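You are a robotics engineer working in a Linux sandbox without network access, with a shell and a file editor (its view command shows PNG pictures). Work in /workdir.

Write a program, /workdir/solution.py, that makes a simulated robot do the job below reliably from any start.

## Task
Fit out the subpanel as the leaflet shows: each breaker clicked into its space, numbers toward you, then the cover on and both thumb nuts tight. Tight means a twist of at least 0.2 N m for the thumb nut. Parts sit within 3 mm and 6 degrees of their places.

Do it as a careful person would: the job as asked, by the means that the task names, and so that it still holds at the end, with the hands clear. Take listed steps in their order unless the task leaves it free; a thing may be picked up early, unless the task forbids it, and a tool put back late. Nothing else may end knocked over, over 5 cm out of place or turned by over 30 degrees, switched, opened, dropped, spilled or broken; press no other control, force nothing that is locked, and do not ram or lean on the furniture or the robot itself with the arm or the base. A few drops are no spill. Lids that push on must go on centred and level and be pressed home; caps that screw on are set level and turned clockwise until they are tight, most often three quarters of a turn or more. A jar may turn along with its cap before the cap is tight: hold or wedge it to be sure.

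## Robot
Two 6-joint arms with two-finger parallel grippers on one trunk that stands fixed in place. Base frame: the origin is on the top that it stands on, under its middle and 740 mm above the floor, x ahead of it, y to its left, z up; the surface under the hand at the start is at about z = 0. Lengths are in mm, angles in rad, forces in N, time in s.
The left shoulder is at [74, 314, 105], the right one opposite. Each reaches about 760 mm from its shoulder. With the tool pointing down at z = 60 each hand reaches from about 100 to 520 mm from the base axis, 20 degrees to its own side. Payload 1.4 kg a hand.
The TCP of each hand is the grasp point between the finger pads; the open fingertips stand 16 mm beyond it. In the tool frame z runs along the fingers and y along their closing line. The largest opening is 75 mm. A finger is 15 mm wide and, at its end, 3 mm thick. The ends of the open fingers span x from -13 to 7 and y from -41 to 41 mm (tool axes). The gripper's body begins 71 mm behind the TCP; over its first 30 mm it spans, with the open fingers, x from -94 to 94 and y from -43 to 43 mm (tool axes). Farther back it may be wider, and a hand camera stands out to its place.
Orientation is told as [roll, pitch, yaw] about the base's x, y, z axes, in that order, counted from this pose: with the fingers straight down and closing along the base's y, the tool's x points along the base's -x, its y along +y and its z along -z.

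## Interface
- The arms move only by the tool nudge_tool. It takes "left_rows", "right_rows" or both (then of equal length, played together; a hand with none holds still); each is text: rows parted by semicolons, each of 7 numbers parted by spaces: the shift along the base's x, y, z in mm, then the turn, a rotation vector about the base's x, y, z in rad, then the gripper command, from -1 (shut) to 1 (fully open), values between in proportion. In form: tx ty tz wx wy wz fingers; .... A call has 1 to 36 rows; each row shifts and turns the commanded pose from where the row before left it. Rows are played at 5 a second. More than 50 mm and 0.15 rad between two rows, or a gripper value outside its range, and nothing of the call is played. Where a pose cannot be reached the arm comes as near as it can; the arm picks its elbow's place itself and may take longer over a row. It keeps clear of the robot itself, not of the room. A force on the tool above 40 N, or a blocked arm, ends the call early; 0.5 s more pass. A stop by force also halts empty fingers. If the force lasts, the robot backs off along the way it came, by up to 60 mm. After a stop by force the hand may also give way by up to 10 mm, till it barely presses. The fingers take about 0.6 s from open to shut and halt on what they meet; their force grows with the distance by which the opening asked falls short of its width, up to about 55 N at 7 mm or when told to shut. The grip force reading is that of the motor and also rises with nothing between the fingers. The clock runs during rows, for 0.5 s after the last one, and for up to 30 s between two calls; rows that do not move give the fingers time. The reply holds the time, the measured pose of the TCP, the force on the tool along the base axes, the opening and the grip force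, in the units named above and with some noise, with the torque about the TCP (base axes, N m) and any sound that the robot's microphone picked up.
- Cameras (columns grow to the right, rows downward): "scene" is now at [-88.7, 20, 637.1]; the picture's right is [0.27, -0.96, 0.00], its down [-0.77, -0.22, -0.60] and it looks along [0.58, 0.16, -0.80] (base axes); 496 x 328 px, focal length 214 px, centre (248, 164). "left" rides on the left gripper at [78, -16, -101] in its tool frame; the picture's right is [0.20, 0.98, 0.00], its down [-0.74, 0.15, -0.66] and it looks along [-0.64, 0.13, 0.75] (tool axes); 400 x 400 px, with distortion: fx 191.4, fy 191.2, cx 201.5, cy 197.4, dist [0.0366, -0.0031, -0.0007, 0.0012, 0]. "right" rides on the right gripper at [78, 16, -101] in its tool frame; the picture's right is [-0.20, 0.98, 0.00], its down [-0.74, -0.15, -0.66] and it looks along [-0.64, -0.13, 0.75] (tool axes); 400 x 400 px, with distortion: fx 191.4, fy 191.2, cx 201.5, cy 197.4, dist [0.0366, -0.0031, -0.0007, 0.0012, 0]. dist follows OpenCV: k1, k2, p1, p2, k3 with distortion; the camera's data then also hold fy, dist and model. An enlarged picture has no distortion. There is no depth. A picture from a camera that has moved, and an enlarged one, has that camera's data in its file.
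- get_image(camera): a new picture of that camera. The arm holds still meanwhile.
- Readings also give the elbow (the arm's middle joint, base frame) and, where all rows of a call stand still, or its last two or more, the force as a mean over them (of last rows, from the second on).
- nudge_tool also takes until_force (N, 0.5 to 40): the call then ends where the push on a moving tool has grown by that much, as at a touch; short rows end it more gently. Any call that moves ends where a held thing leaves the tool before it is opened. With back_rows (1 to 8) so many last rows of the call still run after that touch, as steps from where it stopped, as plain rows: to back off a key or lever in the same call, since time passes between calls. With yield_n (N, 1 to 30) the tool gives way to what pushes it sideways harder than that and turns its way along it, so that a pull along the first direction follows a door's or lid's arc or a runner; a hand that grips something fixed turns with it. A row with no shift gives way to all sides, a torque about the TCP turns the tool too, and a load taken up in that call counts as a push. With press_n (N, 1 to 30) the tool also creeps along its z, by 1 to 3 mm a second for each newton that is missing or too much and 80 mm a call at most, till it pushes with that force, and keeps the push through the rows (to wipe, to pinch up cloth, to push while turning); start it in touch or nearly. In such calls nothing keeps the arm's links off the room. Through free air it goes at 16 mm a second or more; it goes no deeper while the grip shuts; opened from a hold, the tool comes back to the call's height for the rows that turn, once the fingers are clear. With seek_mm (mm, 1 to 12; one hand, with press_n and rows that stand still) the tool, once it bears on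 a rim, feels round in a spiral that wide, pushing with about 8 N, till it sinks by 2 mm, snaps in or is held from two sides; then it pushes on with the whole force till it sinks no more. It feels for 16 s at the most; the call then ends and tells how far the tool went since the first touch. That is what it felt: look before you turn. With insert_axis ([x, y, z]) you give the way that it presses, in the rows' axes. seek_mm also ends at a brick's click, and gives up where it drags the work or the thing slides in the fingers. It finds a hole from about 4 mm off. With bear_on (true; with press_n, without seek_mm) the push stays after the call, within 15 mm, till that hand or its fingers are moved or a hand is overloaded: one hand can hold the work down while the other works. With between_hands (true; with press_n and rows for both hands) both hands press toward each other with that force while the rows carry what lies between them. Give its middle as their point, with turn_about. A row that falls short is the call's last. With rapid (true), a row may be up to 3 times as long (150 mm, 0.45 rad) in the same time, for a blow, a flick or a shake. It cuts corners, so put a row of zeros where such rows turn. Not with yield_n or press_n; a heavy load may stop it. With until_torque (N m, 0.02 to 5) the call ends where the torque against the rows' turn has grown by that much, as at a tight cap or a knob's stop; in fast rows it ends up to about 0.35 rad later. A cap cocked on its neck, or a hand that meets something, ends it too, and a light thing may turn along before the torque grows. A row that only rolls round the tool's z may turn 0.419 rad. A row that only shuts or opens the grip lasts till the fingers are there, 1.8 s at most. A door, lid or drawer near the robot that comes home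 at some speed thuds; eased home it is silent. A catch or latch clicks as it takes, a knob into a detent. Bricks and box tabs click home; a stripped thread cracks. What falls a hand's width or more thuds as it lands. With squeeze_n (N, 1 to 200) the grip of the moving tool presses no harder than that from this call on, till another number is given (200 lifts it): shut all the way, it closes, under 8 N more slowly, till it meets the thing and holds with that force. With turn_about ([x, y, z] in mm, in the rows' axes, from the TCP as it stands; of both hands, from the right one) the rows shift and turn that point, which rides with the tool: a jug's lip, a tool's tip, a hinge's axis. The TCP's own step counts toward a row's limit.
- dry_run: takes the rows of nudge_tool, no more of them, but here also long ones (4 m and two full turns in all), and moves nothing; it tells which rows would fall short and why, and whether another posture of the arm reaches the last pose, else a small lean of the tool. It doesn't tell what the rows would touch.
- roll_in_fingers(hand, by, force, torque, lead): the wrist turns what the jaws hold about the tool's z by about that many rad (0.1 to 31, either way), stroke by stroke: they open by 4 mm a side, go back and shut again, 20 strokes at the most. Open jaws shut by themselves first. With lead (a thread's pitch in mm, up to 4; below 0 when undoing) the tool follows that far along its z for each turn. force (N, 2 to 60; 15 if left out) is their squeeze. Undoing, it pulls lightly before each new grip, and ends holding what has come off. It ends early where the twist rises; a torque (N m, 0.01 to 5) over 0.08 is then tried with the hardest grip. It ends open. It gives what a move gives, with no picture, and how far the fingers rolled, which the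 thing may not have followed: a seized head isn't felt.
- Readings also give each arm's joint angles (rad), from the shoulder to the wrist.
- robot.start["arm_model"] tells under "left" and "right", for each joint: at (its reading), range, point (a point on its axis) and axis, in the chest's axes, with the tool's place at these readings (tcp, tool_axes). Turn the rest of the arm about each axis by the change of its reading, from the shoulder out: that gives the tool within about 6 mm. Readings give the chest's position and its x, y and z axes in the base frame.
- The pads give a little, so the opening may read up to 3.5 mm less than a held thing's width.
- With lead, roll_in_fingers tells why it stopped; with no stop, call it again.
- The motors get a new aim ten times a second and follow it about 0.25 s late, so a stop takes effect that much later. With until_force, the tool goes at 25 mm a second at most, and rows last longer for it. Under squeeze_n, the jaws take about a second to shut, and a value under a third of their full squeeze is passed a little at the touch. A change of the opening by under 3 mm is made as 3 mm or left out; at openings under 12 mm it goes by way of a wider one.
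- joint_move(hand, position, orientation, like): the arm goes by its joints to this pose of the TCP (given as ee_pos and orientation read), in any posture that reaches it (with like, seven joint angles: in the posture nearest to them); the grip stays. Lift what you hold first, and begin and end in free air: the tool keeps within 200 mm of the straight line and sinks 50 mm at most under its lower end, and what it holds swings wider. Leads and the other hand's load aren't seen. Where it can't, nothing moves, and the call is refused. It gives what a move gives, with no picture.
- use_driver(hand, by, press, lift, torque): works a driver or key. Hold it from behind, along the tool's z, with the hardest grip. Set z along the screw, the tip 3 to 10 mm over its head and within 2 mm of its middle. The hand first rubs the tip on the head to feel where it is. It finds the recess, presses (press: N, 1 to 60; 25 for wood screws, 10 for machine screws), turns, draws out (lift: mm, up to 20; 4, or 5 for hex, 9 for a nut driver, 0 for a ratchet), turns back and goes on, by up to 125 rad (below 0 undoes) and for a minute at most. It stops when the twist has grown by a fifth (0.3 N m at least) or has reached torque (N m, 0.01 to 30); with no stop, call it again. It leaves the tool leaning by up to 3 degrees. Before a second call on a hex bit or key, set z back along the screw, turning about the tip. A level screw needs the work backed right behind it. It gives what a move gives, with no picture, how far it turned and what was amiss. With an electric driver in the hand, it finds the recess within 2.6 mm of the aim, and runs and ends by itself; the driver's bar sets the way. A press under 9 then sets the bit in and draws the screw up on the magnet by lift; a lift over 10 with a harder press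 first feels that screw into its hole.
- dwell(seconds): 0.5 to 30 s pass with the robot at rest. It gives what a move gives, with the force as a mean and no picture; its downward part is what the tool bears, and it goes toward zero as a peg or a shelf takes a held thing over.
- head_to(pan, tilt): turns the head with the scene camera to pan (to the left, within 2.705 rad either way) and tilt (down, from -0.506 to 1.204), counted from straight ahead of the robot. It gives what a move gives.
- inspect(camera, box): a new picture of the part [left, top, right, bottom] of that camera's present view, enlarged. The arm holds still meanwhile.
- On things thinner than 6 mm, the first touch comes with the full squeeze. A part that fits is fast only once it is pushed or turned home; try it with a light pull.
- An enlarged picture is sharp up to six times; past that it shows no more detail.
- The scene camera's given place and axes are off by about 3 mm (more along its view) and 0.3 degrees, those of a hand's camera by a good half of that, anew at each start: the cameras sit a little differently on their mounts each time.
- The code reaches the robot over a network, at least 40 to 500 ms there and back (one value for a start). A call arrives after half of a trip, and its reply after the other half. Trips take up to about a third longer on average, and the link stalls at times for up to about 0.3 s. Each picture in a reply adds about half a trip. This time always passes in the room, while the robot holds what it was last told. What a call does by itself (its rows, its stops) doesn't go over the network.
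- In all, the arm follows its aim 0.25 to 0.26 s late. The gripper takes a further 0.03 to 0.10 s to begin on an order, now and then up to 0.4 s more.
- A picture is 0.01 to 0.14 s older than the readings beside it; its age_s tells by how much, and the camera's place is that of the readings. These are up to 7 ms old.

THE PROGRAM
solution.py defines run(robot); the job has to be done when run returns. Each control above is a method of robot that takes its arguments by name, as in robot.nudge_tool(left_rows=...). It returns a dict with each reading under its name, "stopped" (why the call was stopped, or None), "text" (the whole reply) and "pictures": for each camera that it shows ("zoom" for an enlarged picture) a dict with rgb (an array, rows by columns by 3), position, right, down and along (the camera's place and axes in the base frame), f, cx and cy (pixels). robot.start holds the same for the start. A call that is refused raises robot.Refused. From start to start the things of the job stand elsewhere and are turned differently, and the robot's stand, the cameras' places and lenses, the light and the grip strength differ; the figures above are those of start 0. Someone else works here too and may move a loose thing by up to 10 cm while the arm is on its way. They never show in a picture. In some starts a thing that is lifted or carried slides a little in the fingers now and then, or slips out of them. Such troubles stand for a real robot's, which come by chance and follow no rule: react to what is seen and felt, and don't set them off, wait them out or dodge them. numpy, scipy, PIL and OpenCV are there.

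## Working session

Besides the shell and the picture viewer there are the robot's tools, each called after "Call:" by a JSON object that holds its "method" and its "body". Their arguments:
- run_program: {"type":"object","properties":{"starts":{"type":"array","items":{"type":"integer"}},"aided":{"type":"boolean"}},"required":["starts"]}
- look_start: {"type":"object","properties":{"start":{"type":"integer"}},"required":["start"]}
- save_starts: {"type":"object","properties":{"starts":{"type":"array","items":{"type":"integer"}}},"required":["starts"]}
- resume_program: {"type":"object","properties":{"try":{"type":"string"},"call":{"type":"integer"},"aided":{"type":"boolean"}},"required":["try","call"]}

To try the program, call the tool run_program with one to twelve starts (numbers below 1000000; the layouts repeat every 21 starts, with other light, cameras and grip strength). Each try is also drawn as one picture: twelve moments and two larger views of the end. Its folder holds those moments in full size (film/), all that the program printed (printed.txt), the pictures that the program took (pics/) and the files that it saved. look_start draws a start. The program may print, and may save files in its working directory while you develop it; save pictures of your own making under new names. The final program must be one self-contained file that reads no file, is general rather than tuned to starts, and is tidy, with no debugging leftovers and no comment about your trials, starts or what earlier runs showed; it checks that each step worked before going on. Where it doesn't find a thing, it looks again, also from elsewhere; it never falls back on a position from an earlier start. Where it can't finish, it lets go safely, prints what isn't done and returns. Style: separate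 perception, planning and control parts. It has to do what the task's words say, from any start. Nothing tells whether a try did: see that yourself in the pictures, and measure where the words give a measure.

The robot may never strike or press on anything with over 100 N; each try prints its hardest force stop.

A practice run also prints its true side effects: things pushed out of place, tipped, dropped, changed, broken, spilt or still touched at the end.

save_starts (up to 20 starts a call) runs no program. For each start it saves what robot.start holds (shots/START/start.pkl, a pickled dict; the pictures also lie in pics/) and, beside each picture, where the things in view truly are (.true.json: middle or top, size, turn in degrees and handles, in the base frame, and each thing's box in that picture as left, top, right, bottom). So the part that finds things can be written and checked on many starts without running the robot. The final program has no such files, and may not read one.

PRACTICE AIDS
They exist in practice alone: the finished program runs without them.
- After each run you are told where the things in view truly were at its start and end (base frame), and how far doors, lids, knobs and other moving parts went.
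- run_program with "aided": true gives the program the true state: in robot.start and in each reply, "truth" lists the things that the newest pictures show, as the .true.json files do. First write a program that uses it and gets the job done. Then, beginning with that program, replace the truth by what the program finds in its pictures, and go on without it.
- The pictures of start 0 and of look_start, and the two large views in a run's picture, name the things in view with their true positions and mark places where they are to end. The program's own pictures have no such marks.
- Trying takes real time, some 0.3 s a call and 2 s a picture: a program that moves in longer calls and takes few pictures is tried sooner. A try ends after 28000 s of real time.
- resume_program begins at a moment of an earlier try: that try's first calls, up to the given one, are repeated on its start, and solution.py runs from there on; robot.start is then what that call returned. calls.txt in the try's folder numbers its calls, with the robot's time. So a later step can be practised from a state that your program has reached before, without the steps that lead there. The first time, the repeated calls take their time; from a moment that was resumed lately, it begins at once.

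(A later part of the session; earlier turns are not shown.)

```bash
cd /workdir && sed -n 1,300p src/job.py
```

```text
from functools import partial
SPACES = [("green", 1.5), ("red", 3), ("blue", 4), ("white", 5), ("red", 6), ("yellow", 7), ("blue", 8)]
WEIGHTS = {"cover": 3.0, "nut": 0.3, "green": 1.5}


def raised(T, height):
    return pose(None, UP * height) @ T


class Hand:
    """Takes, carries and puts down things with the working arm."""

    def __init__(self, arm, eyes, planner):
        self.arm, self.eyes, self.planner = arm, eyes, planner
        self.thing, self.grip, self.held, self.origin = None, None, None, None

    def follow(self, path, **options):
        if path is None:
            raise Trouble("no way for the arm")
        arrived = self.arm.follow(path, **options)
        if self.thing is not None:
            self.thing.T = self.arm.pose() @ self.held
        if not arrived:
            raise Trouble("the arm was stopped")

    def note_loss(self):
        """If the held thing has left the fingers, have it sought from where that happened."""
        arm = self.arm
        if self.thing is not None and arm.gap < arm.least_gap:
            self.thing.T = arm.pose() @ self.held
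            self.eyes.lose(self.thing)
            self.thing, arm.load, arm.least_gap = None, None, -1.0

    def go(self, T, speed=35.0):
        """Go to a tool pose round everything that is in the way, leaning if the reach demands it."""
        arm, goal = self.arm, self.planner.reach(T)
        load = None if self.thing is None else (self.thing.kind, self.held)
        ways = (self.planner.route(arm.q, goal, max(arm.gap, arm.opening), load, [self.thing], room)
                for room in ((22, 10) if goal is not None else ()))
        arm.drag += 0.5 * (Arm.DRAG - arm.drag)
        self.follow(next((way for way in ways if way is not None), None), speed=speed)

    def slide(self, T, speed=10.0, **options):
        """Go straight to a tool pose."""
        self.follow(None if T is None else self.arm.line(T), speed=speed, **options)

    def rise(self, height=55.0):
        """Go straight up as far as the reach allows, then on by leaning."""
        start = self.arm.pose()
        for first in (height, 25.0, 12.0, 0.0):
            path, top = self.arm.line(raised(start, first)), self.planner.above(start, height)
            if path is not None:
                return self.follow(path + ([] if top is None or first == height else [self.arm.solve(top)[0]]), speed=12)

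    def let_go(self, wider=16.0):
        """Ease off and open the fingers."""
        arm = self.arm
        self.thing, arm.load, arm.least_gap = None, None, -1.0
        arm.follow([arm.q], rest=0)
        arm.open_to(min(max(arm.gap + wider, 38), FULL_GAP), 2)

    def approach(self, thing, tool):
        """Look at a thing from above the pose in which the tool is to meet it. Gives its pose as seen."""
        self.go(self.planner.above(tool, 55))
        seen = self.eyes.look_at(thing)
        if seen is None:
            raise Trouble(f"the {thing.kind} is no longer where it was")
        return seen

    def grasp(self, thing, grip, seen):
        arm, tool = self.arm, seen @ grip.T
        near = backed(tool, 28) if arm.line(backed(tool, 28)) else self.planner.above(tool, 28)
        self.slide(near, speed=15)
        arm.settle(near, PAD, tolerance=1.5, tries=2)
        self.slide(backed(tool, 4), speed=8)
        arm.settle(backed(tool, 4), PAD, tolerance=1.1, tries=3)
        for _ in range(2):
            self.slide(tool, speed=5)
            miss = apply(tool, PAD) - apply(arm.pose(), PAD)
            print("grasp", thing.kind, miss, arm.force)  #D
            if miss[2] > -4:
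                break
        else:
            raise Trouble("the fingers came down on something")
        self.origin = thing.T
        self.close(thing, grip, seen)
        self.rise(40)
        print("lifted", arm.gap, arm.force, 'lag', (arm.command - arm.motor - arm.sag(arm.q)) * 1000)  #D
        self.see_load(spread(2, 2) if grip.steady else spread(3, [4, 4, 12]))

    def close(self, thing, grip, seen):
        """Shut the fingers on a thing that lies at the pose seen."""
        arm = self.arm
        arm.open_to(0, 2)
        if abs(arm.gap - grip.width) > (3.5 if grip.steady else 9):
            print("gap", arm.gap)  #D
            arm.open_to(grip.opening)
            raise Trouble("the grip missed")
        held = inv(arm.pose()) @ seen @ grip.T @ inv(grip.held)
        held[1, 3] = inv(grip.held)[1, 3]
        self.thing, self.grip, self.held = thing, grip, held
        arm.load, arm.least_gap = (WEIGHTS.get(thing.kind, 0.8), apply(held, [0, 0, 10])), 0.5 * grip.width

    def holds_well(self, sunk=7.0):
        """Whether the thing still lies in the fingers about as it was meant to, or at most so much lower."""
        off = apply(inv(self.held), PAD) - apply(self.grip.held, PAD)
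        print("  off", off, dg(twist_between(self.grip.held, inv(self.held)))[3:])  #D
        turned = np.linalg.norm(twist_between(self.grip.held, inv(self.held))[3:])
        return self.thing.kind == "nut" or turned < 0.3 and (self.thing.kind == "cover" or off[0] > -3.5 and off[2] < sunk)

    def lower(self, seat, beyond):
        """Lower the held thing gently onto a seat. Gives how far off the seat it came to rest."""
        self.slide(raised(seat, -beyond) @ inv(self.held), speed=6)
        miss = twist_between(seat, self.thing.T)
        print("  down", dg(miss), self.arm.force)  #D
        return miss

    def press_home(self, seat, grip, aside, latched):
        """Press a breaker down by its shoulders, so far aside of its middle, until so many breakers are latched.
        It takes only when it stands straight, so the last pushes rock it."""
        arm = self.arm
        tip = np.array([np.clip(-1 - 60 * grip.T[2, 0], -7, 5), 0, 17.5])
        tool = seat @ pose(None, (aside - apply(grip.T, tip)[0], 0, 0)) @ grip.T
        self.slide(raised(tool, 3), speed=5)
        arm.settle(raised(tool, 3), tip, tolerance=1.2, tries=2)
        self.slide(raised(tool, -3), speed=5)
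        for down, across in ((15, -0.5), (21, -0.5), (27, -0.5), (29, -3), (29, 3), (33, 0), (33, -5), (33, 5)):
            if arm.snaps - arm.pops < latched or down == 15:
                arm.press(seat[:3, :3] @ [across, 0, -down], tip, 3)
                print("  press", down, across, apply(inv(seat) @ arm.pose(), tip), arm.force)  #D
        for down in (10, 0):
            arm.press(-down * UP, tip, 2)

    def twist(self, path, torque, push):
        """Turn the gripped nut along a stroke. Gives whether it stood firm against this torque three times running."""
        arm, firm, slow = self.arm, 0, True
        for _ in range(12):
            start = arm.roll()
            ahead = [q for q in path if arm.roll(q) > start + 0.03]
            if len(ahead) < 3 or arm.gap < 20 or firm == 3:
                break
            arm.follow(ahead[:3] if slow else ahead, speed=7 if slow else 15, rest=0,
                       until_torque=torque if slow else 0.2, push=(-push * UP, PAD))
            slow = "torque" in arm.halt
            firm = firm + 1 if slow and arm.roll() - start < 0.15 else 0
        return firm == 3

    def tighten(self, nut, seat):
        """Turn a nut clockwise, stroke by stroke, until it is down on its seat and stands firm."""
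        arm, planner = self.arm, self.planner
        grip, turns = max(((grip, planner.stroke(nut, seat, grip.T, 44)) for grip in TWISTING), key=lambda way: len(way[1]) // 4)
        if len(turns) < 8:
            raise Trouble("the nut can't be turned from here")
        if np.linalg.norm(apply(arm.pose(), PAD) - apply(seat @ grip.T, PAD)) > 15:
            arm.open_to(44, 1)
            self.go(planner.above(turns[-1] @ grip.T, 30))
        at, turned, firm, jams = raised(seat, nut.T[2, 3] - seat[2, 3]), 0.0, False, 0

        def stroke():
            return [arm.solve(pose(None, (at[:3, 3] - seat[:3, 3]) * [1, 1, 0]) @ T @ grip.T)[0] for T in turns]

        def grasp_at(q):
            arm.settle(arm.pose(q), PAD, tolerance=2.0, tries=2)
            arm.open_to(0, 2)
            return abs(arm.gap - grip.width) < 3.5

        for count in range(int(60 / (0.1 * len(turns)))):
            self.follow([q for q in stroke()[::-1] if arm.roll(q) < arm.roll()] or stroke()[:1])
            if count % 3 == 0 or firm:
                at = self.eyes.look_at_nut(nut, raised(seat, max(at[2, 3] - seat[2, 3] - turned / (2 * np.pi), 0)))
                if at is None:
                    self.eyes.lose(nut)
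                    raise Trouble("the nut isn't on its stud")
                nut.T, turned = raised(seat, at[2, 3] - seat[2, 3]), 0.0
                print("  height %.1f" % (at[2, 3] - seat[2, 3]))  #D
            if firm and at[2, 3] < seat[2, 3] + 2.5:
                nut.T = seat
                return self.rise(45)
            if firm:
                jams, firm = jams + 1, False
                if jams > 2:
                    raise Trouble("the nut jams above its seat")
                for _ in range(jams):
                    self.follow(stroke())
                    if grasp_at(stroke()[-1]):
                        arm.follow(stroke()[::-1], speed=15, push=(2 * UP, PAD))
                    self.let_go(44 - arm.gap)
            if grasp_at(stroke()[0]):
                start, loose = arm.roll(), count >= 3 and at[2, 3] > seat[2, 3] + THREAD_Z - TIGHT_Z - 0.8
                firm = self.twist(stroke(), 0.33 if count * len(turns) < 450 else 0.24, 5.0 * loose)
                turned += arm.roll() - start
                print("  stroke", count, "%.1f" % turned, firm, arm.gap, apply(inv(seat) @ arm.pose(), PAD))  #D
            self.let_go(44 - arm.gap)
        raise Trouble("the nut doesn't come tight")

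    def see_load(self, cov, view=None):
        """Measure how the thing lies in the fingers."""
        view = view or self.eyes.view_of(self.thing)
        around = carried(cov, inv(pose(None, apply(inv(self.held), PAD))))
        held = self.eyes.in_hand(view, self.thing, self.held, around)
        if held is None:
            held = self.eyes.in_hand(view, self.thing, self.held, 9 * around)
        if held is not None:
            self.held = held
        self.thing.T = self.arm.pose() @ self.held

    def put_down(self, spot):
        arm, thing = self.arm, self.thing
        self.go(self.planner.above(spot @ inv(self.held), 25))
        self.see_load(spread(1.5, 2))
        tool = spot @ inv(self.held)
        self.slide(raised(tool, 8))
        arm.settle(raised(tool, 8), self.held[:3, 3], tolerance=2, tries=2)
        self.slide(raised(tool, -4), speed=5)
        thing.T, thing.doubt, thing.failed = spot, 4.0, []
        thing.seen_at(arm.pose() @ self.held, 4.0)
        self.let_go()
        self.rise()

    def drag(self, cover):
        """Hook the shut fingers into the cover's slot and draw it nearer."""
        arm, plan = self.arm, self.planner.drag_for(cover)
        if plan is not None:
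            arm.open_to(0, 1)
            self.approach(cover, plan[0])
            plan = self.planner.drag_for(cover)
        if plan is None:
            raise Trouble("the cover is out of reach")
        tool, shift = plan
        tip, way = FINGERTIP[(FINGERTIP @ tool[2, :3]).argmin()], unit(shift)
        point = apply(inv(cover.T) @ tool, tip)[:2] * [1.25, 0]
        print("drag", apply(inv(cover.T) @ tool, tip), shift, np.arccos(-tool[2, 2]), tool[2, :2])  #D
        self.go(raised(tool, 34))
        arm.settle(raised(tool, 26), tip, tolerance=2.0, tries=3)
        self.slide(raised(tool, -3), speed=6)
        start = arm.pose()
        print("  hooked", apply(inv(cover.T) @ start, tip), arm.force)  #D
        self.follow(arm.line(pose(None, shift) @ tool, tool), speed=9, push=(2 * way - 3 * UP, tip))
        went = np.linalg.norm(arm.pose()[:2, 3] - start[:2, 3])
        print("  dragged", went, arm.force, apply(arm.pose(), tip)[2])  #D
        cover.T, cover.doubt = dragged(cover.T, point, way[:2], went - 10)[-1], 16.0
        self.slide(pose(None, 3 * UP - 8 * way) @ arm.pose())
        self.rise(70)
        if self.eyes.look_at(cover) is None:
            raise Trouble("the cover isn't where it was drawn to")

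    def put_away(self):
        """Put the held thing down wherever there is room for it."""
        found = self.planner.spot_for(self.thing, [(self.grip, inv(self.held))], GRIPS[self.thing.kind][:60], yaw_of(self.origin))
        self.put_down(self.origin if found is None else found[1])

    def choose(self, thing, goal):
        """The next move toward holding a thing, stretching the arm only if nothing else will do. None: drag it."""
        for self.arm.least_bend in (Arm.EASY_BEND, Arm.STRETCHED):
            move = self.planner.next_move(thing, goal)
            if move is not None or thing.kind == "cover" and self.planner.drag_for(thing) is not None:
                return move
        for other in self.eyes.things:
            other.failed = []
        self.eyes.lose(thing)
        raise Trouble(f"the {thing.kind} is out of reach")

    def take(self, thing, goal):
        """Get a thing into a grip with which it can be set at its goal, moving it or its neighbours first if need be."""
        planner, looked, seen = self.planner, None, None
        for _ in range(16):
            if thing not in self.eyes.things:
                raise Trouble(f"the {thing.kind} is no longer where it was")
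            move = self.choose(thing, goal)
            if move is None:
                self.drag(thing)
                continue
            item, grip, spot = move
            tool = item.T @ grip.T
            print("move", item.kind, desc(grip), None if spot is None else spot[:3, 3], "!" * (self.arm.least_bend < 0.1))  #D
            offset = twist_between(planner.above(tool, 55), self.arm.pose())
            if self.arm.opening != grip.opening:
                self.arm.open_to(grip.opening, 1)
            item.failed.append(grip)
            if looked is not item or np.linalg.norm(offset[:3]) > 20 or np.linalg.norm(offset[3:]) > 0.25:
                looked, seen = item, self.approach(item, tool)
                item.failed.pop()
                continue
            back = None if item.propped else item.T
            self.grasp(item, grip, seen)
            if spot is None and self.holds_well():
                return
            spot, looked = back if spot is None else spot, None
            if spot is not None and planner.allows(spot @ inv(self.held), grip.opening, planner.obstacles([item])):
                self.put_down(spot)
            else:
                self.put_away()
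        raise Trouble(f"no good grip on the {thing.kind}")


class Job:
    """The steps of the leaflet, each checked before the next."""

    def __init__(self, robot):
        self.robot, self.arms = robot, [Arm(robot, side) for side in ("left", "right")]
```

```bash
cd /workdir && sed -n 300,580p src/job.py
```

```text
        self.robot, self.arms = robot, [Arm(robot, side) for side in ("left", "right")]
        self.eyes = Eyes(robot, self.arms)
        self.hand, self.planner, self.done = None, None, 0

    @property
    def arm(self):
        return self.arms[0]

    @property
    def panel(self):
        return self.eyes.all("panel")[0]

    def prepare(self):
        """Find everything, choose the arm, and teach it its errors over the panel."""
        eyes = self.eyes
        views = eyes.survey()
        if not eyes.all("panel") or not eyes.all("leaflet"):
            raise Trouble("the panel or its leaflet isn't in sight")
        self.arms.sort(key=lambda arm: np.linalg.norm(arm.kin.base - self.panel.T[:3, 3]))
        self.arms[1].park()
        self.planner = Planner(*self.arms, eyes.things)
        feet = [arm.kin.base[:2] for arm in self.arms]
        self.planner.table = table_outline(views, feet + [np.zeros(2)] + [thing.T[:2, 3] for thing in eyes.things])
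        eyes.area = WITHIN_REACH & (self.planner.on_table(GRID) > -30)
        self.hand = Hand(self.arm, eyes, self.planner)
        self.arm.open_to(66, 1)
        for x, lean in ((-30, 0.3), (60, 0.0)):
            tools = [self.panel.T @ flat_pose(0, 0, turn) @ pose(None, (x, 0, 0)) @ Grip(0, lean, 125, 0).T for turn in (0, np.pi)]
            self.hand.go(max(tools, key=lambda T: self.arm.solve(T)[1] + 9 * (self.planner.reach(T) is not None)))
            if eyes.sight_panel(eyes.hand_view()) is None:
                raise Trouble("the hand's camera doesn't see the panel")
        if eyes.missing():
            eyes.survey()

    def view_from_above(self, point, roll=0.0):
        """A picture of a point of the table from the hand above it, or None if the hand can't get there."""
        base, eyes = self.arm.kin.base, self.eyes
        heading = rot(UP * (np.arctan2(*(point - base)[1::-1]) + roll))
        out = (point - base) * [1, 1, 0] - 60 * heading[:, 0]
        tool = pose(heading @ TOOL_DOWN, base + unit(out) * np.clip(np.linalg.norm(out), 230, 520) + UP * 170)
        q = self.planner.reach(tool)
        if q is None or self.planner.clearance(q, FULL_GAP, self.planner.obstacles())[0] < 15:
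            return None
        try:
            self.hand.go(tool)
        except Trouble:
            return None
        view = eyes.hand_view()
        if np.linalg.norm(point[:2] - self.panel.T[:2, 3]) < 250:
            eyes.sight_panel(view)
        keep_zoom(eyes, point)  #D
        return view

    def seek(self, kind, last):
        """Look from three sides at a place for a thing that may lie there at any tilt, and again at what seems to be it."""
        eyes = self.eyes
        self.arm.open_to(FULL_GAP, 1)
        for again in (False, True):
            point = apply(last, MIDDLES[kind])
            views = [self.view_from_above(point, roll) for roll in ((1.0, -0.7, 0.2) if again else (-1.2, 1.2, 0.0))]
            views = [view for view in views if view is not None]
            last, trust = eyes.pick_out(views, kind, last) if views else (last, 0.0)
            if trust < 0.35 or trust > 0.68 and np.linalg.norm((apply(last, MIDDLES[kind]) - point)[:2]) < 70:
                break
        if trust > 0.55:
            eyes.look_at(eyes.add_fallen(kind, last))
        else:
            eyes.look_round(eyes.hand_view())

    def search(self, kind):
        """Seek what has left its place; then look all over the table until a thing of this kind is free."""
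        eyes = self.eyes
        for _ in range(4):
            if eyes.gone:
                self.seek(eyes.gone[0].kind, eyes.gone[0].T)
                eyes.gone.pop(0)
        places = apply(self.panel.T, [(x, y, 0) for x in (0, 250, -250, 430, -430) for y in (0, -190, 170)])
        for count, place in enumerate(places[self.planner.on_table(places[:, :2]) > 20]):
            if count % 5 == 0 and all(thing.fitted for thing in eyes.all(kind)):
                eyes.survey()
            if any(not thing.fitted for thing in eyes.all(kind)):
                return
            self.seek(kind, pose(None, place))
        raise Trouble(f"no {kind} is in sight")

    def fetch(self, kind, place):
        """Take a loose thing of a kind, to be set at a place in the panel: one that lies on it, or else the nearest."""
        self.search(kind)
        thing = min((thing for thing in self.eyes.all(kind) if not thing.fitted),
                    key=lambda thing: (not thing.propped, np.linalg.norm(thing.T[:3, 3] - self.arm.kin.base)))
        self.hand.take(thing, self.panel.T @ place)
        return thing

    def sight(self, points=None):
        """Measure the panel and the held thing in one picture. Gives the panel's pose as the hand sees it."""
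        hand = self.hand
        view = self.eyes.hand_view(None if points is None else apply(self.panel.T, points), 10)
        seen = self.eyes.sight_panel(view, hand.thing)
        if seen is None:
            self.eyes.track_panel()
            raise Trouble("the panel isn't where it was")
        if hand.thing is not None:
            hand.see_load(spread(1, 1.2), view)
        return seen

    def align(self, place, points=None, tolerance=0.8):
        """Bring the held thing to a pose over the panel, looking as often as needed. Gives the panel's pose as seen."""
        hand, seen = self.hand, self.sight(points)
        for _ in range(3):
            self.arm.settle(seen @ place @ inv(hand.held), hand.held[:3, 3], tolerance=0.8 * tolerance, tries=5)
            seen = self.sight(points)
            miss = twist_between(seen @ place, self.arm.pose() @ hand.held)
            print("  aligned", dg(miss))  #D
            if np.abs(miss[:2]).max() < tolerance:
                break
        return seen

    def fit_breaker(self, colour, space):
        hand, arm = self.hand, self.arm
        place = pose(None, ((space - 4.5) * PITCH, 0, SEAT_Z))
        breaker = self.fetch(colour, place)
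        aside = pose(None, (min(space - 1.5, 1) * 11, 0, 0))
        hand.go(raised(self.panel.T @ aside @ place, 88) @ inv(hand.held))
        hand.go(raised(self.sight() @ aside @ place, 28) @ inv(hand.held), speed=15)
        region = apply(place, [(x, y, z) for x in (-45, 45) for y in (-66, 66) for z in (0, 80)])
        for _ in range(4):
            seat = self.align(raised(place, 20), region) @ place
            if not hand.holds_well(20):
                raise Trouble("it has slid in the fingers")
            snaps, pops = arm.snaps, arm.pops
            if hand.lower(seat, 3)[2] < 5:
                grip = hand.grip
                hand.let_go(7)
                hand.press_home(seat, grip, 0 if colour == "green" else -4, snaps - pops + 1)
                if arm.snaps > snaps:
                    break
                hand.slide(raised(seat @ grip.T, 2), speed=5)
                arm.settle(raised(seat @ grip.T, 1), PAD, tolerance=1.0)
                hand.close(breaker, grip, seat)
            hand.slide(raised(seat, 24) @ inv(hand.held))
        else:
            raise Trouble(f"the {colour} breaker doesn't click into its space")
        breaker.T, breaker.fitted = self.panel.T @ place, True
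        hand.rise(45)
        self.press_loose_breakers(grip)

    def press_loose_breakers(self, grip):
        """If a catch was heard to let go, press on the fitted breakers until it takes hold again."""
        hand, arm = self.hand, self.arm
        fitted = sorted((thing for thing in self.eyes.things if thing.fitted and thing.kind in PAINT),
                        key=lambda thing: -apply(inv(self.panel.T), thing.T[:3, 3])[0])
        for breaker in fitted:
            tool = self.planner.above(breaker.T @ grip.T, 35)
            if arm.snaps - arm.pops < len(fitted) and tool is not None:
                hand.go(tool)
                seat = self.sight() @ inv(self.panel.T) @ breaker.T
                arm.settle(raised(seat @ grip.T, 20), PAD, tolerance=1.0)
                hand.press_home(seat, grip, 0, len(fitted))
                hand.rise(45)
        arm.snaps, arm.pops = len(fitted), 0

    def fit_cover(self):
        hand, arm = self.hand, self.arm
        place = pose(None, (0, 0, RIM_Z))
        cover = self.fetch("cover", place)
        mark(self, "cover_in_hand")  #D
        hand.go(raised(self.panel.T @ place, 45) @ inv(hand.held), speed=20)
        for x, y in ((0, 0), (0, 0), (1.3, 0), (-1.3, 0), (0, 1.3), (0, -1.3)):
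            seat = self.align(pose(None, (x, y, 26)) @ place, tolerance=0.7) @ pose(None, (x, y, 0)) @ place
            miss = hand.lower(seat, 5)
            if miss[2] < 6 and np.abs(miss[3:5]).max() < 0.03:
                break
            hand.slide(raised(seat, 28) @ inv(hand.held))
        else:
            raise Trouble("the cover doesn't go over its studs")
        hand.let_go()
        cover.T = self.panel.T @ place
        hand.rise(45)
        cover.fitted = True
        self.sight()

    def start_nut(self, stud):
        """Set a nut on a stud and turn it under a light push till the thread takes it. Gives the nut."""
        hand, arm, eyes = self.hand, self.arm, self.eyes
        nut = self.fetch("nut", flat_pose(*stud, 0, THREAD_Z))
        mark(self, "nut_in_hand")  #D
        hover = self.planner.stroke(nut, self.panel.T @ flat_pose(*stud, 0, STUD_Z + 15), inv(hand.held), 25)
        if not hover:
            raise Trouble("the stud is out of reach")
        place = flat_pose(*stud, yaw_of(inv(self.panel.T) @ hover[len(hover) // 8]))
        hand.go(raised(self.panel.T @ place, STUD_Z + 28) @ inv(hand.held))
        for x, y in ((0, 0), (0, 0), (1.5, 0), (-1.5, 0), (0, 1.5), (0, -1.5)):
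            foot = self.align(raised(place, STUD_Z + 14), tolerance=1.5) @ place
            view = eyes.hand_view(apply(foot, [(0, 0, TIGHT_Z), (0, 0, STUD_Z + 35)]), 12)
            hand.see_load(spread([1, 1, 0.5], 0.7), view)
            foot = eyes.sight_stud(view, foot, nut)
            aim = foot @ pose(None, (x, y, 0))
            arm.settle(raised(aim, STUD_Z + 5) @ inv(hand.held), hand.held[:3, 3], tolerance=0.6, tries=4)
            hand.lower(raised(aim, THREAD_Z), 0)
            turns = self.planner.stroke(nut, raised(aim, THREAD_Z), inv(hand.held), 25)
            path = [q for q in (arm.solve(T @ inv(hand.held))[0] for T in turns) if arm.roll(q) > arm.roll() + 0.05]
            hand.follow(path or [arm.q], push=(-4 * UP, hand.held[:3, 3]))
            miss = apply(inv(raised(foot, THREAD_Z)), nut.T[:3, 3])
            print("  started", miss)  #D
            if np.linalg.norm(miss[:2]) < 6 and miss[2] < 3:
                hand.let_go(19)
                nut.T, nut.fitted = self.panel.T @ flat_pose(*stud, 0, THREAD_Z), True
                return nut
            hand.rise(20)
            hand.go(raised(self.panel.T @ place, STUD_Z + 20) @ inv(hand.held))
        raise Trouble("the nut doesn't go onto its stud")

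    def fit_nut(self, stud):
        seat = self.panel.T @ flat_pose(*stud, 0, TIGHT_Z)
        on = [nut for nut in self.eyes.all("nut") if nut.fitted and np.linalg.norm(nut.T[:2, 3] - seat[:2, 3]) < 20]
        nut = on[0] if on else self.start_nut(stud)
        mark(self, "nut_started")  #D
        self.hand.tighten(nut, self.panel.T @ flat_pose(*stud, 0, TIGHT_Z))

    def steps(self):
        yield "finding the parts", self.prepare
        for colour, space in SPACES:
            yield f"the {colour} breaker in space {int(space)}", partial(self.fit_breaker, colour, space)
        yield "the cover", self.fit_cover
        for name, stud in zip(("first", "second"), STUDS):
            yield f"the {name} thumb nut", partial(self.fit_nut, stud)

    def recover(self):
        """Get back to an empty hand in free air."""
        for _ in range(3 if self.hand is not None else 0):
            try:
                self.hand.note_loss()
                self.hand.rise(40)
                if self.hand.thing is not None:
                    self.hand.put_away()
                return
            except (Trouble, self.robot.Refused) as trouble:
                print(f"Trouble with freeing the hand: {trouble}.")

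    def attempt(self, name, step):
        """Try a step a few times. Gives whether it worked."""
        for _ in range(9):
            try:
                print("=== %s  t=%.0f" % (name, self.arm.reply["time_s"]))  #D
                step()
                return True
            except (Trouble, self.robot.Refused) as trouble:
                print(f"Trouble with {name}: {trouble}.")
                self.recover()
        return False

    def withdraw(self):
        """Leave the hand open and high above the table."""
        if self.hand is not None:
            try:
                self.hand.note_loss()
                if self.hand.thing is not None:
                    self.hand.slide(raised(self.arm.pose(), -self.hand.thing.T[2, 3]), speed=5, until_force=10)
            except Trouble:
                pass
            self.hand.let_go()
            self.attempt("clearing the hand", lambda: self.hand.rise(90))

    def carry_out(self):
        steps = list(self.steps())
        while self.done < len(steps) and self.attempt(*steps[self.done]):
            self.done += 1
            mark(self, "step%d" % self.done)  #D
        self.withdraw()
        print("Not done: " + ", ".join(name for name, _ in steps[self.done:]) + "." if steps[self.done:] else "Done.")


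def run(robot):
    Job(robot).carry_out()
```

```bash
cd /workdir && cat src/arm.py src/kin.py src/harness.py src/dbg.py drop.py
```

```text
class Trouble(Exception):
    """A step went wrong in a way that a fresh look and another attempt may mend."""


class Arm:
    """One arm: where its tool truly is, and moves that allow for the friction in its joints."""

    DRAG = np.array([5, 18, 14, 11, 9, 9]) * 1e-3
    PLAY = np.array([2.7, 0, 0, 0, 1.7, 0]) * 1e-3
    STIFFNESS = np.array([80, 80, 80, 10, 10, 10]) * 1e3
    EASY_BEND, STRETCHED = 0.3, 0.03

    def __init__(self, robot, side):
        self.robot, self.side = robot, side
        self.kin = Kinematics(robot.start["arm_model"][side], np.array(robot.start["chest position"], float))
        self.errors = np.zeros(12)
        self.errors_cov = np.diag([0.008, 0.012, 0.012, 0.045, 0.03, 0.045, 8, 8, 5, 3, 3, 2]) ** 2
        self.q, self.load, self.least_gap, self.least_bend = None, None, -1.0, self.EASY_BEND
        self.snaps, self.pops = 0, 0
        self.read(robot.start)
        self.command, self.opening, self.halt = self.motor.copy(), self.gap, ""
        self.drag = np.array([self.DRAG, self.DRAG])
        self.lens = View(robot.start["pictures"][side])
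        self.camera = inv(self.reading) @ self.lens.T
        joints = [*self.kin.points[1:4], apply(self.kin.tool, self.kin.wrist)]
        self.limbs = [[capsule(a, b, 46)] for a, b in zip(joints, joints[1:])]
        self.wrist = [capsule(self.kin.wrist + [0, 0, 45], self.kin.wrist, 40)]

    def read(self, reply):
        self.reply, side = reply, self.side
        turn = Rotation.from_euler("xyz", reply[side + "_orientation"]).as_matrix()
        self.reading = pose(turn @ TOOL_DOWN, reply[side + "_ee_pos"])
        angles = np.array(reply[side + "_joint angles"])[Kinematics.JOINTS]
        self.motor = np.clip(self.kin.inverse(self.reading)[0], angles - 0.001, angles + 0.001)
        self.q = self.motor if self.q is None else np.clip(self.q, self.motor - self.PLAY, self.motor + self.PLAY)
        self.gap, self.force = reply[side + "_finger_gap"], np.array(reply[side + "_contact_force"])
        self.listen(reply)

    def listen(self, reply):
        """Count the sounds of catches taking hold and letting go."""
        self.snaps += str(reply.get("heard")).count("snap")
        self.pops += str(reply.get("heard")).count("pop")
        if odd(reply) and 'torque grew' not in str(reply.get('stopped')): print("   REPLY", str(odd(reply)).replace('; the commanded pose is now the measured one',''))  #D

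    def pose(self, q=None, errors=None):
        """The tool's true pose at these link angles, as far as the pictures have taught it."""
        e = self.errors if errors is None else errors
        return pose(None, e[6:9]) @ self.kin.forward((self.q if q is None else q) + e[:6]) @ pose(None, e[9:])

    def solve(self, T):
        """The link angles that truly give this tool pose, and their margin to the arm's limits.
        A nearly straight elbow counts as a limit, since the arm doesn't come to rest there."""
        e = self.errors
        q, margin = self.kin.inverse(pose(None, -e[6:9]) @ T @ pose(None, -e[9:]))
        q = q - e[:6]
        return q, min(margin, self.kin.margin(q), (q[2] + self.kin.fore_bend - self.least_bend) / 3)

    def roll(self, q=None):
        """How far the wrist is turned clockwise round the tool's axis; the two arms mirror each other."""
        return self.kin.signs[1] * (self.q if q is None else q)[5]

    def learn(self, tool, cov):
        """Take in that the tool is truly at this pose, known with this covariance."""
        here = self.pose()
        steps = np.diag([1e-4] * 6 + [0.1] * 6)
        H = np.stack([twist_between(here, self.pose(errors=self.errors + d)) / d.sum() for d in steps], 1)
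        S = H @ self.errors_cov @ H.T + cov + spread(0.8, 0.25)
        gain = self.errors_cov @ H.T @ np.linalg.inv(S)
        self.errors = self.errors + gain @ twist_between(here, tool)
        self.errors_cov = self.errors_cov - gain @ S @ gain.T

    def doubt(self):
        """The covariance of the tool's pose."""
        here = self.pose()
        steps = np.diag([1e-4] * 6 + [0.1] * 6)
        H = np.stack([twist_between(here, self.pose(errors=self.errors + d)) / d.sum() for d in steps], 1)
        return H @ self.errors_cov @ H.T + spread(1.5, 0.4)

    def solids(self):
        """The arm's parts as a scene."""
        links = pose(None, self.errors[6:9]) @ self.kin.links(self.q + self.errors[:6])
        return list(zip(self.limbs, links[1:4])) + [(FOOT, pose(None, self.kin.base)),
                                                    (gripper_solids(self.gap) + self.wrist, self.pose())]

    def send(self, commands, **options):
        """Play commanded joint angles, one set a row. Gives whether all were played; if not, halt tells why."""
        grip, self.halt = np.clip(2 * self.opening / FULL_GAP - 1, -1, 1), ""
        for first in range(0, len(commands), 36):
            rows, last = [], self.kin.forward(self.command)
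            for q in commands[first:first + 36]:
                T = self.kin.forward(q)
                step = np.r_[T[:3, 3] - last[:3, 3], rotvec(T[:3, :3] @ last[:3, :3].T), grip]
                rows.append(" ".join("%.5f" % value for value in step))
                last, self.command = T, q
            self.read(self.robot.nudge_tool(**{self.side + "_rows": ";".join(rows)}, **options))
            if self.reply["stopped"] or any("out of reach" in key for key in self.reply):
                self.halt = self.reply["stopped"] or "out of reach"
                self.come_to_rest()
            if self.gap < self.least_gap:
                raise Trouble("it slipped out of the fingers")
            if self.halt:
                return False
        return True

    def come_to_rest(self):
        """After a move that was cut short, make the command agree with where the arm is."""
        where = {name: self.reply[f"{self.side}_{key}"]
                 for name, key in (("position", "ee_pos"), ("orientation", "orientation"), ("like", "joint angles"))}
        self.command = self.motor.copy()
        try:
            self.read(self.robot.joint_move(hand=self.side, **where))
        except self.robot.Refused:
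            print("   joint_move refused")  #D
            pass

    def bend(self, q, force, point):
        """How far the command has to lie beyond these angles for a point of the tool (tool frame) to exert a force."""
        at = apply(self.kin.forward(q + self.errors[:6]), point)
        return self.kin.jacobian(q + self.errors[:6], at)[:3].T @ force / self.STIFFNESS

    def sag(self, q):
        """The bend that bears the load (its weight and its middle in the tool frame)."""
        return np.zeros(6) if self.load is None else self.bend(q, UP * self.load[0], self.load[1])

    def press(self, force, point, rows=4):
        """Push with a point of the tool from where the arm is."""
        self.send(list(np.linspace(self.command, self.motor + self.bend(self.q, force, point), rows + 1)[1:]))

    def lead(self, way):
        return (self.PLAY + np.where(way > 0, self.drag[0], self.drag[1])) * np.sign(way)

    def follow(self, path, speed=30.0, rest=1, push=None, **options):
        """Go through link angles at about so many mm a row, leading each joint by its friction."""
        commands, at = [], self.q
        lead = np.clip(self.command - self.q - self.sag(self.q), self.lead(-np.ones(6)), self.lead(np.ones(6)))
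        for goal in path:
            lead = np.where(np.abs(goal - at) > 0.0015, self.lead(goal - at), lead)
            start = commands[-1] if commands else self.command
            bend = self.sag(goal) if push is None else self.bend(goal, *push)
            end = np.clip(goal + lead + bend, self.kin.limits[:, 0] + 0.004, self.kin.limits[:, 1] - 0.004)
            T = self.kin.forward(np.linspace(start, end, 9))
            shift = np.linalg.norm(np.diff(T[:, :3, 3], axis=0), axis=1).max() * 8
            turn = max(np.linalg.norm(rotvec(a[:3, :3] @ b[:3, :3].T)) for a, b in zip(T, T[1:])) * 8
            count = int(max(shift / speed, turn / min(0.12, speed / 120), np.abs(end - start).max() / 0.15)) + 1
            commands += list(np.linspace(start, end, count + 1)[1:])
            at, self.q = goal, goal
        return self.send(commands + commands[-1:] * rest, **options)

    def settle(self, T, point=(0, 0, 0), tolerance=0.6, tries=6):
        """Bring a point of the tool (tool frame) to where the pose T has it. Gives what is left of the error."""
        scale = np.array([1, 1, 0.5, 60, 60, 60])
        for attempt in range(tries + 1):
            here = self.pose()
            error = np.r_[apply(T, point) - apply(here, point), rotvec(T[:3, :3] @ here[:3, :3].T)]
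            if np.linalg.norm(error * scale) < tolerance or attempt == tries:
                return error
            J = self.kin.jacobian(self.q + self.errors[:6], apply(here, point) - self.errors[6:9]) * scale[:, None]
            step = self.best_step(J, error * scale)
            if not step.any():
                return error
            goal, before = self.q + step, self.q
            if not self.follow([goal], rest=2):
                return error
            for j in np.flatnonzero(step):
                way = int(step[j] < 0)
                short = (goal[j] - self.q[j]) * np.sign(step[j])
                stuck = abs(self.q[j] - before[j]) < 0.001
                self.drag[way, j] = np.clip(self.drag[way, j] + (0.8 if stuck else 0.5) * short,
                                            0.2 * self.DRAG[j], 2.5 * self.DRAG[j])

    @staticmethod
    def best_step(J, error):
        """The joint step that mends an error with the fewest joints, since each one that moves adds its own jerk."""
        jerk = np.linalg.norm(J, axis=0) * 0.0015
        best, least = np.zeros(6), error @ error
        for mask in range(1, 64):
            used = [j for j in range(6) if mask >> j & 1]
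            step = np.zeros(6)
            step[used] = np.linalg.lstsq(J[:, used], error, rcond=None)[0]
            cost = np.sum((J @ step - error) ** 2) + np.sum(jerk[used] ** 2)
            if cost < least and np.abs(step[used]).min() > 0.0016:
                best, least = step, cost
        return best

    def line(self, T, start=None, spacing=8.0):
        """Link angles along the straight way to a tool pose, or None where that leaves the arm's reach."""
        start = self.pose() if start is None else start
        shift, turn = T[:3, 3] - start[:3, 3], rotvec(T[:3, :3] @ start[:3, :3].T)
        count = int(max(np.linalg.norm(shift) / spacing, np.linalg.norm(turn) / 0.08)) + 1
        solved = [self.solve(pose(rot(turn * s) @ start[:3, :3], start[:3, 3] + shift * s))
                  for s in np.arange(1, count + 1) / count]
        return [q for q, _ in solved] if min(margin for _, margin in solved) > 0 else None

    def park(self):
        """Draw the hand up and back over the arm's own foot."""
        self.follow([np.array([self.q[0], -1.0, 1.7, 1.3, np.pi / 2, 0.0])], speed=40)

    def open_to(self, gap, rows=3, **options):
        self.opening = gap
        self.send([self.command] * rows, **options)

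    def view(self, box=None):
        """A picture from the hand's camera at rest, placed where the tool truly is."""
        for _ in range(4):
            if box is None:
                reply = self.robot.get_image(camera=self.side)
            else:
                reply = self.robot.inspect(camera=self.side, box=[int(v) for v in box])
            self.listen(reply)
            view = View(reply["pictures"][self.side if box is None else "zoom"])
            if np.linalg.norm(view.T[:3, 3] - apply(self.reading, self.camera[:3, 3])) < 3:
                break
            print("   still moving", view.T[:3, 3] - apply(self.reading, self.camera[:3, 3]))  #D
            self.read(self.robot.dwell(seconds=1))
        view.T = self.pose() @ self.camera
        return view
import numpy as np
from scipy.spatial.transform import Rotation

UP = np.array([0.0, 0.0, 1.0])
TOOL_DOWN = np.diag([-1.0, 1.0, -1.0])


def rot(vector):
    return Rotation.from_rotvec(vector).as_matrix()


def rotvec(matrix):
    return Rotation.from_matrix(matrix).as_rotvec()


def pose(rotation=None, position=(0.0, 0.0, 0.0)):
    T = np.eye(4)
    if rotation is not None:
        T[:3, :3] = rotation
    T[:3, 3] = position
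    return T


def inv(T):
    return pose(T[:3, :3].T, -T[:3, :3].T @ T[:3, 3])


def apply(T, points):
    return np.asarray(points, float) @ T[:3, :3].T + T[:3, 3]


def flat_pose(x, y, yaw, z=0.0):
    return pose(rot(UP * yaw), (x, y, z))


def yaw_of(T):
    return np.arctan2(T[1, 0], T[0, 0])


def level(T):
    return flat_pose(*T[:2, 3], yaw_of(T))


def wrap(angle):
    return (angle + np.pi) % (2 * np.pi) - np.pi


class Kinematics:
    """Forward and inverse kinematics of one arm, as its motors read it."""

    JOINTS = [0, 1, 3, 4, 5, 6]

    def __init__(self, model, chest):
        at = np.array(model["at"])[self.JOINTS]
        self.limits = np.array(model["range"])[self.JOINTS]
        self.points = np.array(model["point"])[self.JOINTS] + chest
        self.axes = np.array(model["axis"])[self.JOINTS]
        self.axes /= np.linalg.norm(self.axes, axis=1)[:, None]
        tool = Rotation.from_matrix(np.array(model["tool_axes"]).T).as_matrix()
        self.tool = pose(tool, np.array(model["tcp"]) + chest)
        self.points, self.axes, self.tool = self.chain(-at)
        self.base = self.points[0] * [1, 1, 0]
        self.signs = np.sign([self.axes[0, 2], self.axes[4, 0]])
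        wrist = np.array([self.points[5, 0], self.points[4, 1], self.points[4, 2]])
        self.wrist = apply(inv(self.tool), wrist)
        self.shoulder = (self.points[1] - self.base)[[0, 2]]
        self.upper = self.points[2, 2] - self.points[1, 2]
        fore = self.points[3] - self.points[2]
        self.fore, self.fore_bend = np.hypot(fore[0], fore[2]), np.arctan2(fore[0], fore[2])
        self.neck = wrist[2] - self.points[3, 2]

    def links(self, q):
        """How far each link has been carried from its place at zero angles, for one or many sets of angles."""
        q = np.asarray(q, float)
        R = rot((self.axes * q[..., None]).reshape(-1, 3)).reshape(*q.shape, 3, 3)
        T = np.zeros((*q.shape, 4, 4))
        T[..., :3, :3], T[..., 3, 3] = R, 1
        T[..., :3, 3] = self.points - (R @ self.points[..., None])[..., 0]
        for j in range(1, 6):
            T[..., j, :, :] = T[..., j - 1, :, :] @ T[..., j, :, :]
        return T

    def chain(self, q):
        """Points and axes of the joints, and the tool's pose, at the angles q."""
        T = self.links(q)
        points = (T[:, :3, :3] @ self.points[..., None])[..., 0] + T[:, :3, 3]
        return points, (T[:, :3, :3] @ self.axes[..., None])[..., 0], T[5] @ self.tool

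    def forward(self, q):
        return self.links(q)[..., 5, :, :] @ self.tool

    def jacobian(self, q, point=None):
        """Shift of a point of the tool (mm, the TCP if none is given) and turn of the tool per joint angle."""
        points, axes, T = self.chain(q)
        return np.c_[np.cross(axes, (T[:3, 3] if point is None else point) - points), axes].T

    def inverse(self, T):
        """Elbow-up joint angles for a tool pose and their margin to the limits (below 0: out of reach)."""
        w = apply(T, self.wrist) - self.base
        azimuth = np.arctan2(w[1], w[0])
        R = rot(-UP * azimuth) @ T[:3, :3]
        z = R[:, 2]
        pitch = np.arctan2(z[0], z[2]) % (2 * np.pi)
        reach = np.array([np.hypot(w[0], w[1]), w[2]]) - self.neck * np.array([np.sin(pitch), np.cos(pitch)])
        reach -= self.shoulder
        span = np.linalg.norm(reach)
        cosine = (span ** 2 - self.upper ** 2 - self.fore ** 2) / (2 * self.upper * self.fore)
        bend = np.arccos(np.clip(cosine, -1, 1))
        q2 = np.arctan2(*reach) - np.arctan2(self.fore * np.sin(bend), self.upper + self.fore * np.cos(bend))
        q3 = bend - self.fore_bend
        q5 = np.arccos(np.clip(self.signs[1] * z[1], -1, 1))
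        rest = rot([-self.signs[1] * q5, 0, 0]) @ rot([0, -pitch, 0]) @ R @ self.tool[:3, :3].T
        q = np.array([self.signs[0] * azimuth, q2, q3, pitch - q2 - q3, q5, np.arctan2(rest[0, 2], rest[0, 0])])
        return q, min(self.margin(q), (self.upper + self.fore - span) / 30)

    def margin(self, q):
        return min((q - self.limits[:, 0]).min(), (self.limits[:, 1] - q).min())


# ---- development harness ----
import pickle, base64, zlib, traceback
RESUME = None
EXPERIMENT = None
class Counted:
    def __init__(self, robot, start, n):
        self._r, self.start, self.n, self.Refused = robot, start, n, robot.Refused
    def __getattr__(self, name):
        f = getattr(self._r, name)
        def call(**kw):
            reply = f(**kw)
            self.n += 1
            self.t = reply.get("time_s")
            for t in reply.get("truth") or []: TRUTH.append((self.n, t))
            return reply
        return call
ARM_KEYS = "errors errors_cov q command opening drag load snaps pops least_gap".split()
def mark(job, name):
    r = job.eyes.robot
    if not isinstance(r, Counted): return
    h = job.hand
    st = dict(n=r.n, start={k: v for k, v in r.start.items() if k != 'pictures'}, done=job.done, side=job.arm.side, table=job.planner.table,
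              things=[dict(t.__dict__, failed=[]) for t in job.eyes.things],
              gone=[dict(t.__dict__, failed=[]) for t in job.eyes.gone],
              arms={a.side: {k: getattr(a, k) for k in ARM_KEYS} for a in job.arms},
              hand=None if h.thing is None else (job.eyes.things.index(h.thing), dict(h.grip.__dict__), h.held, h.origin))
    st['start']['pictures'] = {k: dict(v, rgb=np.zeros(v['rgb'].shape, np.uint8)) for k, v in r.start['pictures'].items()}
    open(f"state_{name}_{r.n}.pkl", "wb").write(zlib.compress(pickle.dumps(st)))
def restore(robot, st):
    job = Job(Counted(robot, st['start'], st['n']))
    job.arms.sort(key=lambda a: a.side != st['side'])
    for d in st['things']:
        t = Thing(d['kind'], d['T'], d['doubt']); t.__dict__.update(d); job.eyes.things.append(t)
    for d in st.get('gone', []):
        t = Thing(d['kind'], d['T'], d['doubt']); job.eyes.gone.append(t)
    for a in job.arms:
        a.__dict__.update(st['arms'][a.side]); a.read(robot.start)
    job.planner = Planner(*job.arms, job.eyes.things); job.planner.table = st['table']
    job.hand = Hand(job.arm, job.eyes, job.planner); job.done = st['done']
    if st['hand']:
        i, g, held, *o = st['hand']; h = job.hand
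        h.thing, h.held = job.eyes.things[i], held; h.origin = o[0] if o else h.thing.T
        h.grip = Grip(0, 0, 0, 0); h.grip.__dict__.update(g if isinstance(g, dict) else GRIPS[h.thing.kind][0].__dict__)
    job.eyes.area = WITHIN_REACH & (job.planner.on_table(GRID) > -30)
    return job
def run(robot):
    job = Job(Counted(robot, robot.start, 0)) if RESUME is None else restore(robot, pickle.loads(zlib.decompress(base64.b64decode(RESUME))))
    JOB.append(job)
    try:
        job.carry_out() if EXPERIMENT is None else EXPERIMENT(job)
    except Exception:
        print(traceback.format_exc())
np.set_printoptions(precision=1,suppress=True,linewidth=160)
def dg(t): return np.r_[t[:3],np.degrees(t[3:])]
def odd(reply):
    return {k:v for k,v in reply.items() if not k.startswith(('left_','right_','chest','head','left j','right j')) and k not in('text','pictures','truth','time_s','arm_model','age_s','camera','stops so far') and not k.startswith("stopped in") and v != "" and v is not None}
def desc(g):
    z=g.T[:3,2]; y=g.held[:3,1]; sk=np.linalg.norm(rotvec(g.T[:3,:3]@g.held[:3,:3].T))
    return ('A' if abs(y[1])>.7 else 'C' if abs(y[2])>.7 else 'B')+f'{np.arccos(np.clip(-z[2],-1,1))*np.sign(-g.T[2,0]):.1f}'+(f's{sk:.1f}' if sk>.01 else '')
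LOG = []
import builtins, pickle, zlib
TRUTH, JOB, ZOOMS, FILE = [], [], [], []
def print(*a, **k):
    if not JOB: return builtins.print(*a, **k)
    if not FILE: FILE.append(open("log.txt", "w", buffering=1))
    builtins.print(*a, **k, file=FILE[0])
    if str(a[0]).startswith(("Done", "Not done", "Traceback")): builtins.print(str(a[0])[-300:])
def pack(v): return dict(rgb=v.rgb, T=v.T, f=v.f, centre=v.centre, dist=v.dist, robot=[([(s.vertices, s.colour) for s in ss], T) for ss, T in v.robot])
def keep_zoom(eyes, point):
    if TRUTH: ZOOMS.append(eyes.hand_view(point * [1, 1, 0] + np.array([[0, 0, 0], [0, 0, 90]]), 70))
def keep(eyes, views, kind, last):
    if not JOB: return
    n = eyes.robot.n
    true = {tuple(t["centre"]): t for m, t in TRUTH if m > n - 8 and kind in t["name"]}
    print("TRUE", n, kind, "last", last[:3, 3], [(t["centre"], t["yaw"], t["tilt"]) for t in true.values()])
    mark(JOB[0], "seek")
    open(f"seek_{n}_{kind}.pkl", "wb").write(zlib.compress(pickle.dumps(dict(views=[pack(v) for v in views], zooms=[pack(v) for v in ZOOMS], kind=kind, last=last, true=list(true.values()), things=[(t.kind, t.T) for t in eyes.things]))))
    ZOOMS.clear()
RNG = np.random.default_rng(int(__import__('time').time() * 1000) % 2**31)
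DROPS = {}
RATE = {"nut": 1 / 300, "cover": 1 / 300}
plain_send = Arm.send
def dropping_send(self, commands, **options):
    job = JOB[0]
    if self.least_gap > 0 and DROPS.get(job.done, 0) < (2 if job.done > 6 else 1):
        at = self.kin.forward(np.array([self.command] + list(commands)))[:, :3, 3]
        hit = np.flatnonzero(RNG.uniform(size=len(commands)) < np.linalg.norm(np.diff(at, axis=0), axis=1) * RATE.get(job.hand.thing.kind, 1 / 900))
        if len(hit):
            k = hit[0]
            DROPS[job.done] = DROPS.get(job.done, 0) + 1
            least, self.least_gap = self.least_gap, -1
            if k: plain_send(self, commands[:k])
            self.opening = min(self.gap + 12, 75); plain_send(self, (list(commands[k:]) + list(commands[-1:]))[:2])
            print("DROP", job.hand.thing.kind, (self.pose() @ job.hand.held)[:3, 3])
            T = self.pose()
            path = self.line(raised(T, 25))
            if path: self.follow(path)
            self.opening, self.least_gap = 0, least
            plain_send(self, [self.command] * 6)
            self.gap = 0; raise Trouble("it slipped out of the fingers")
    return plain_send(self, commands, **options)
Arm.send = dropping_send
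def no_tighten(self, nut, seat): self.rise(45)
Hand.tighten = no_tighten
```

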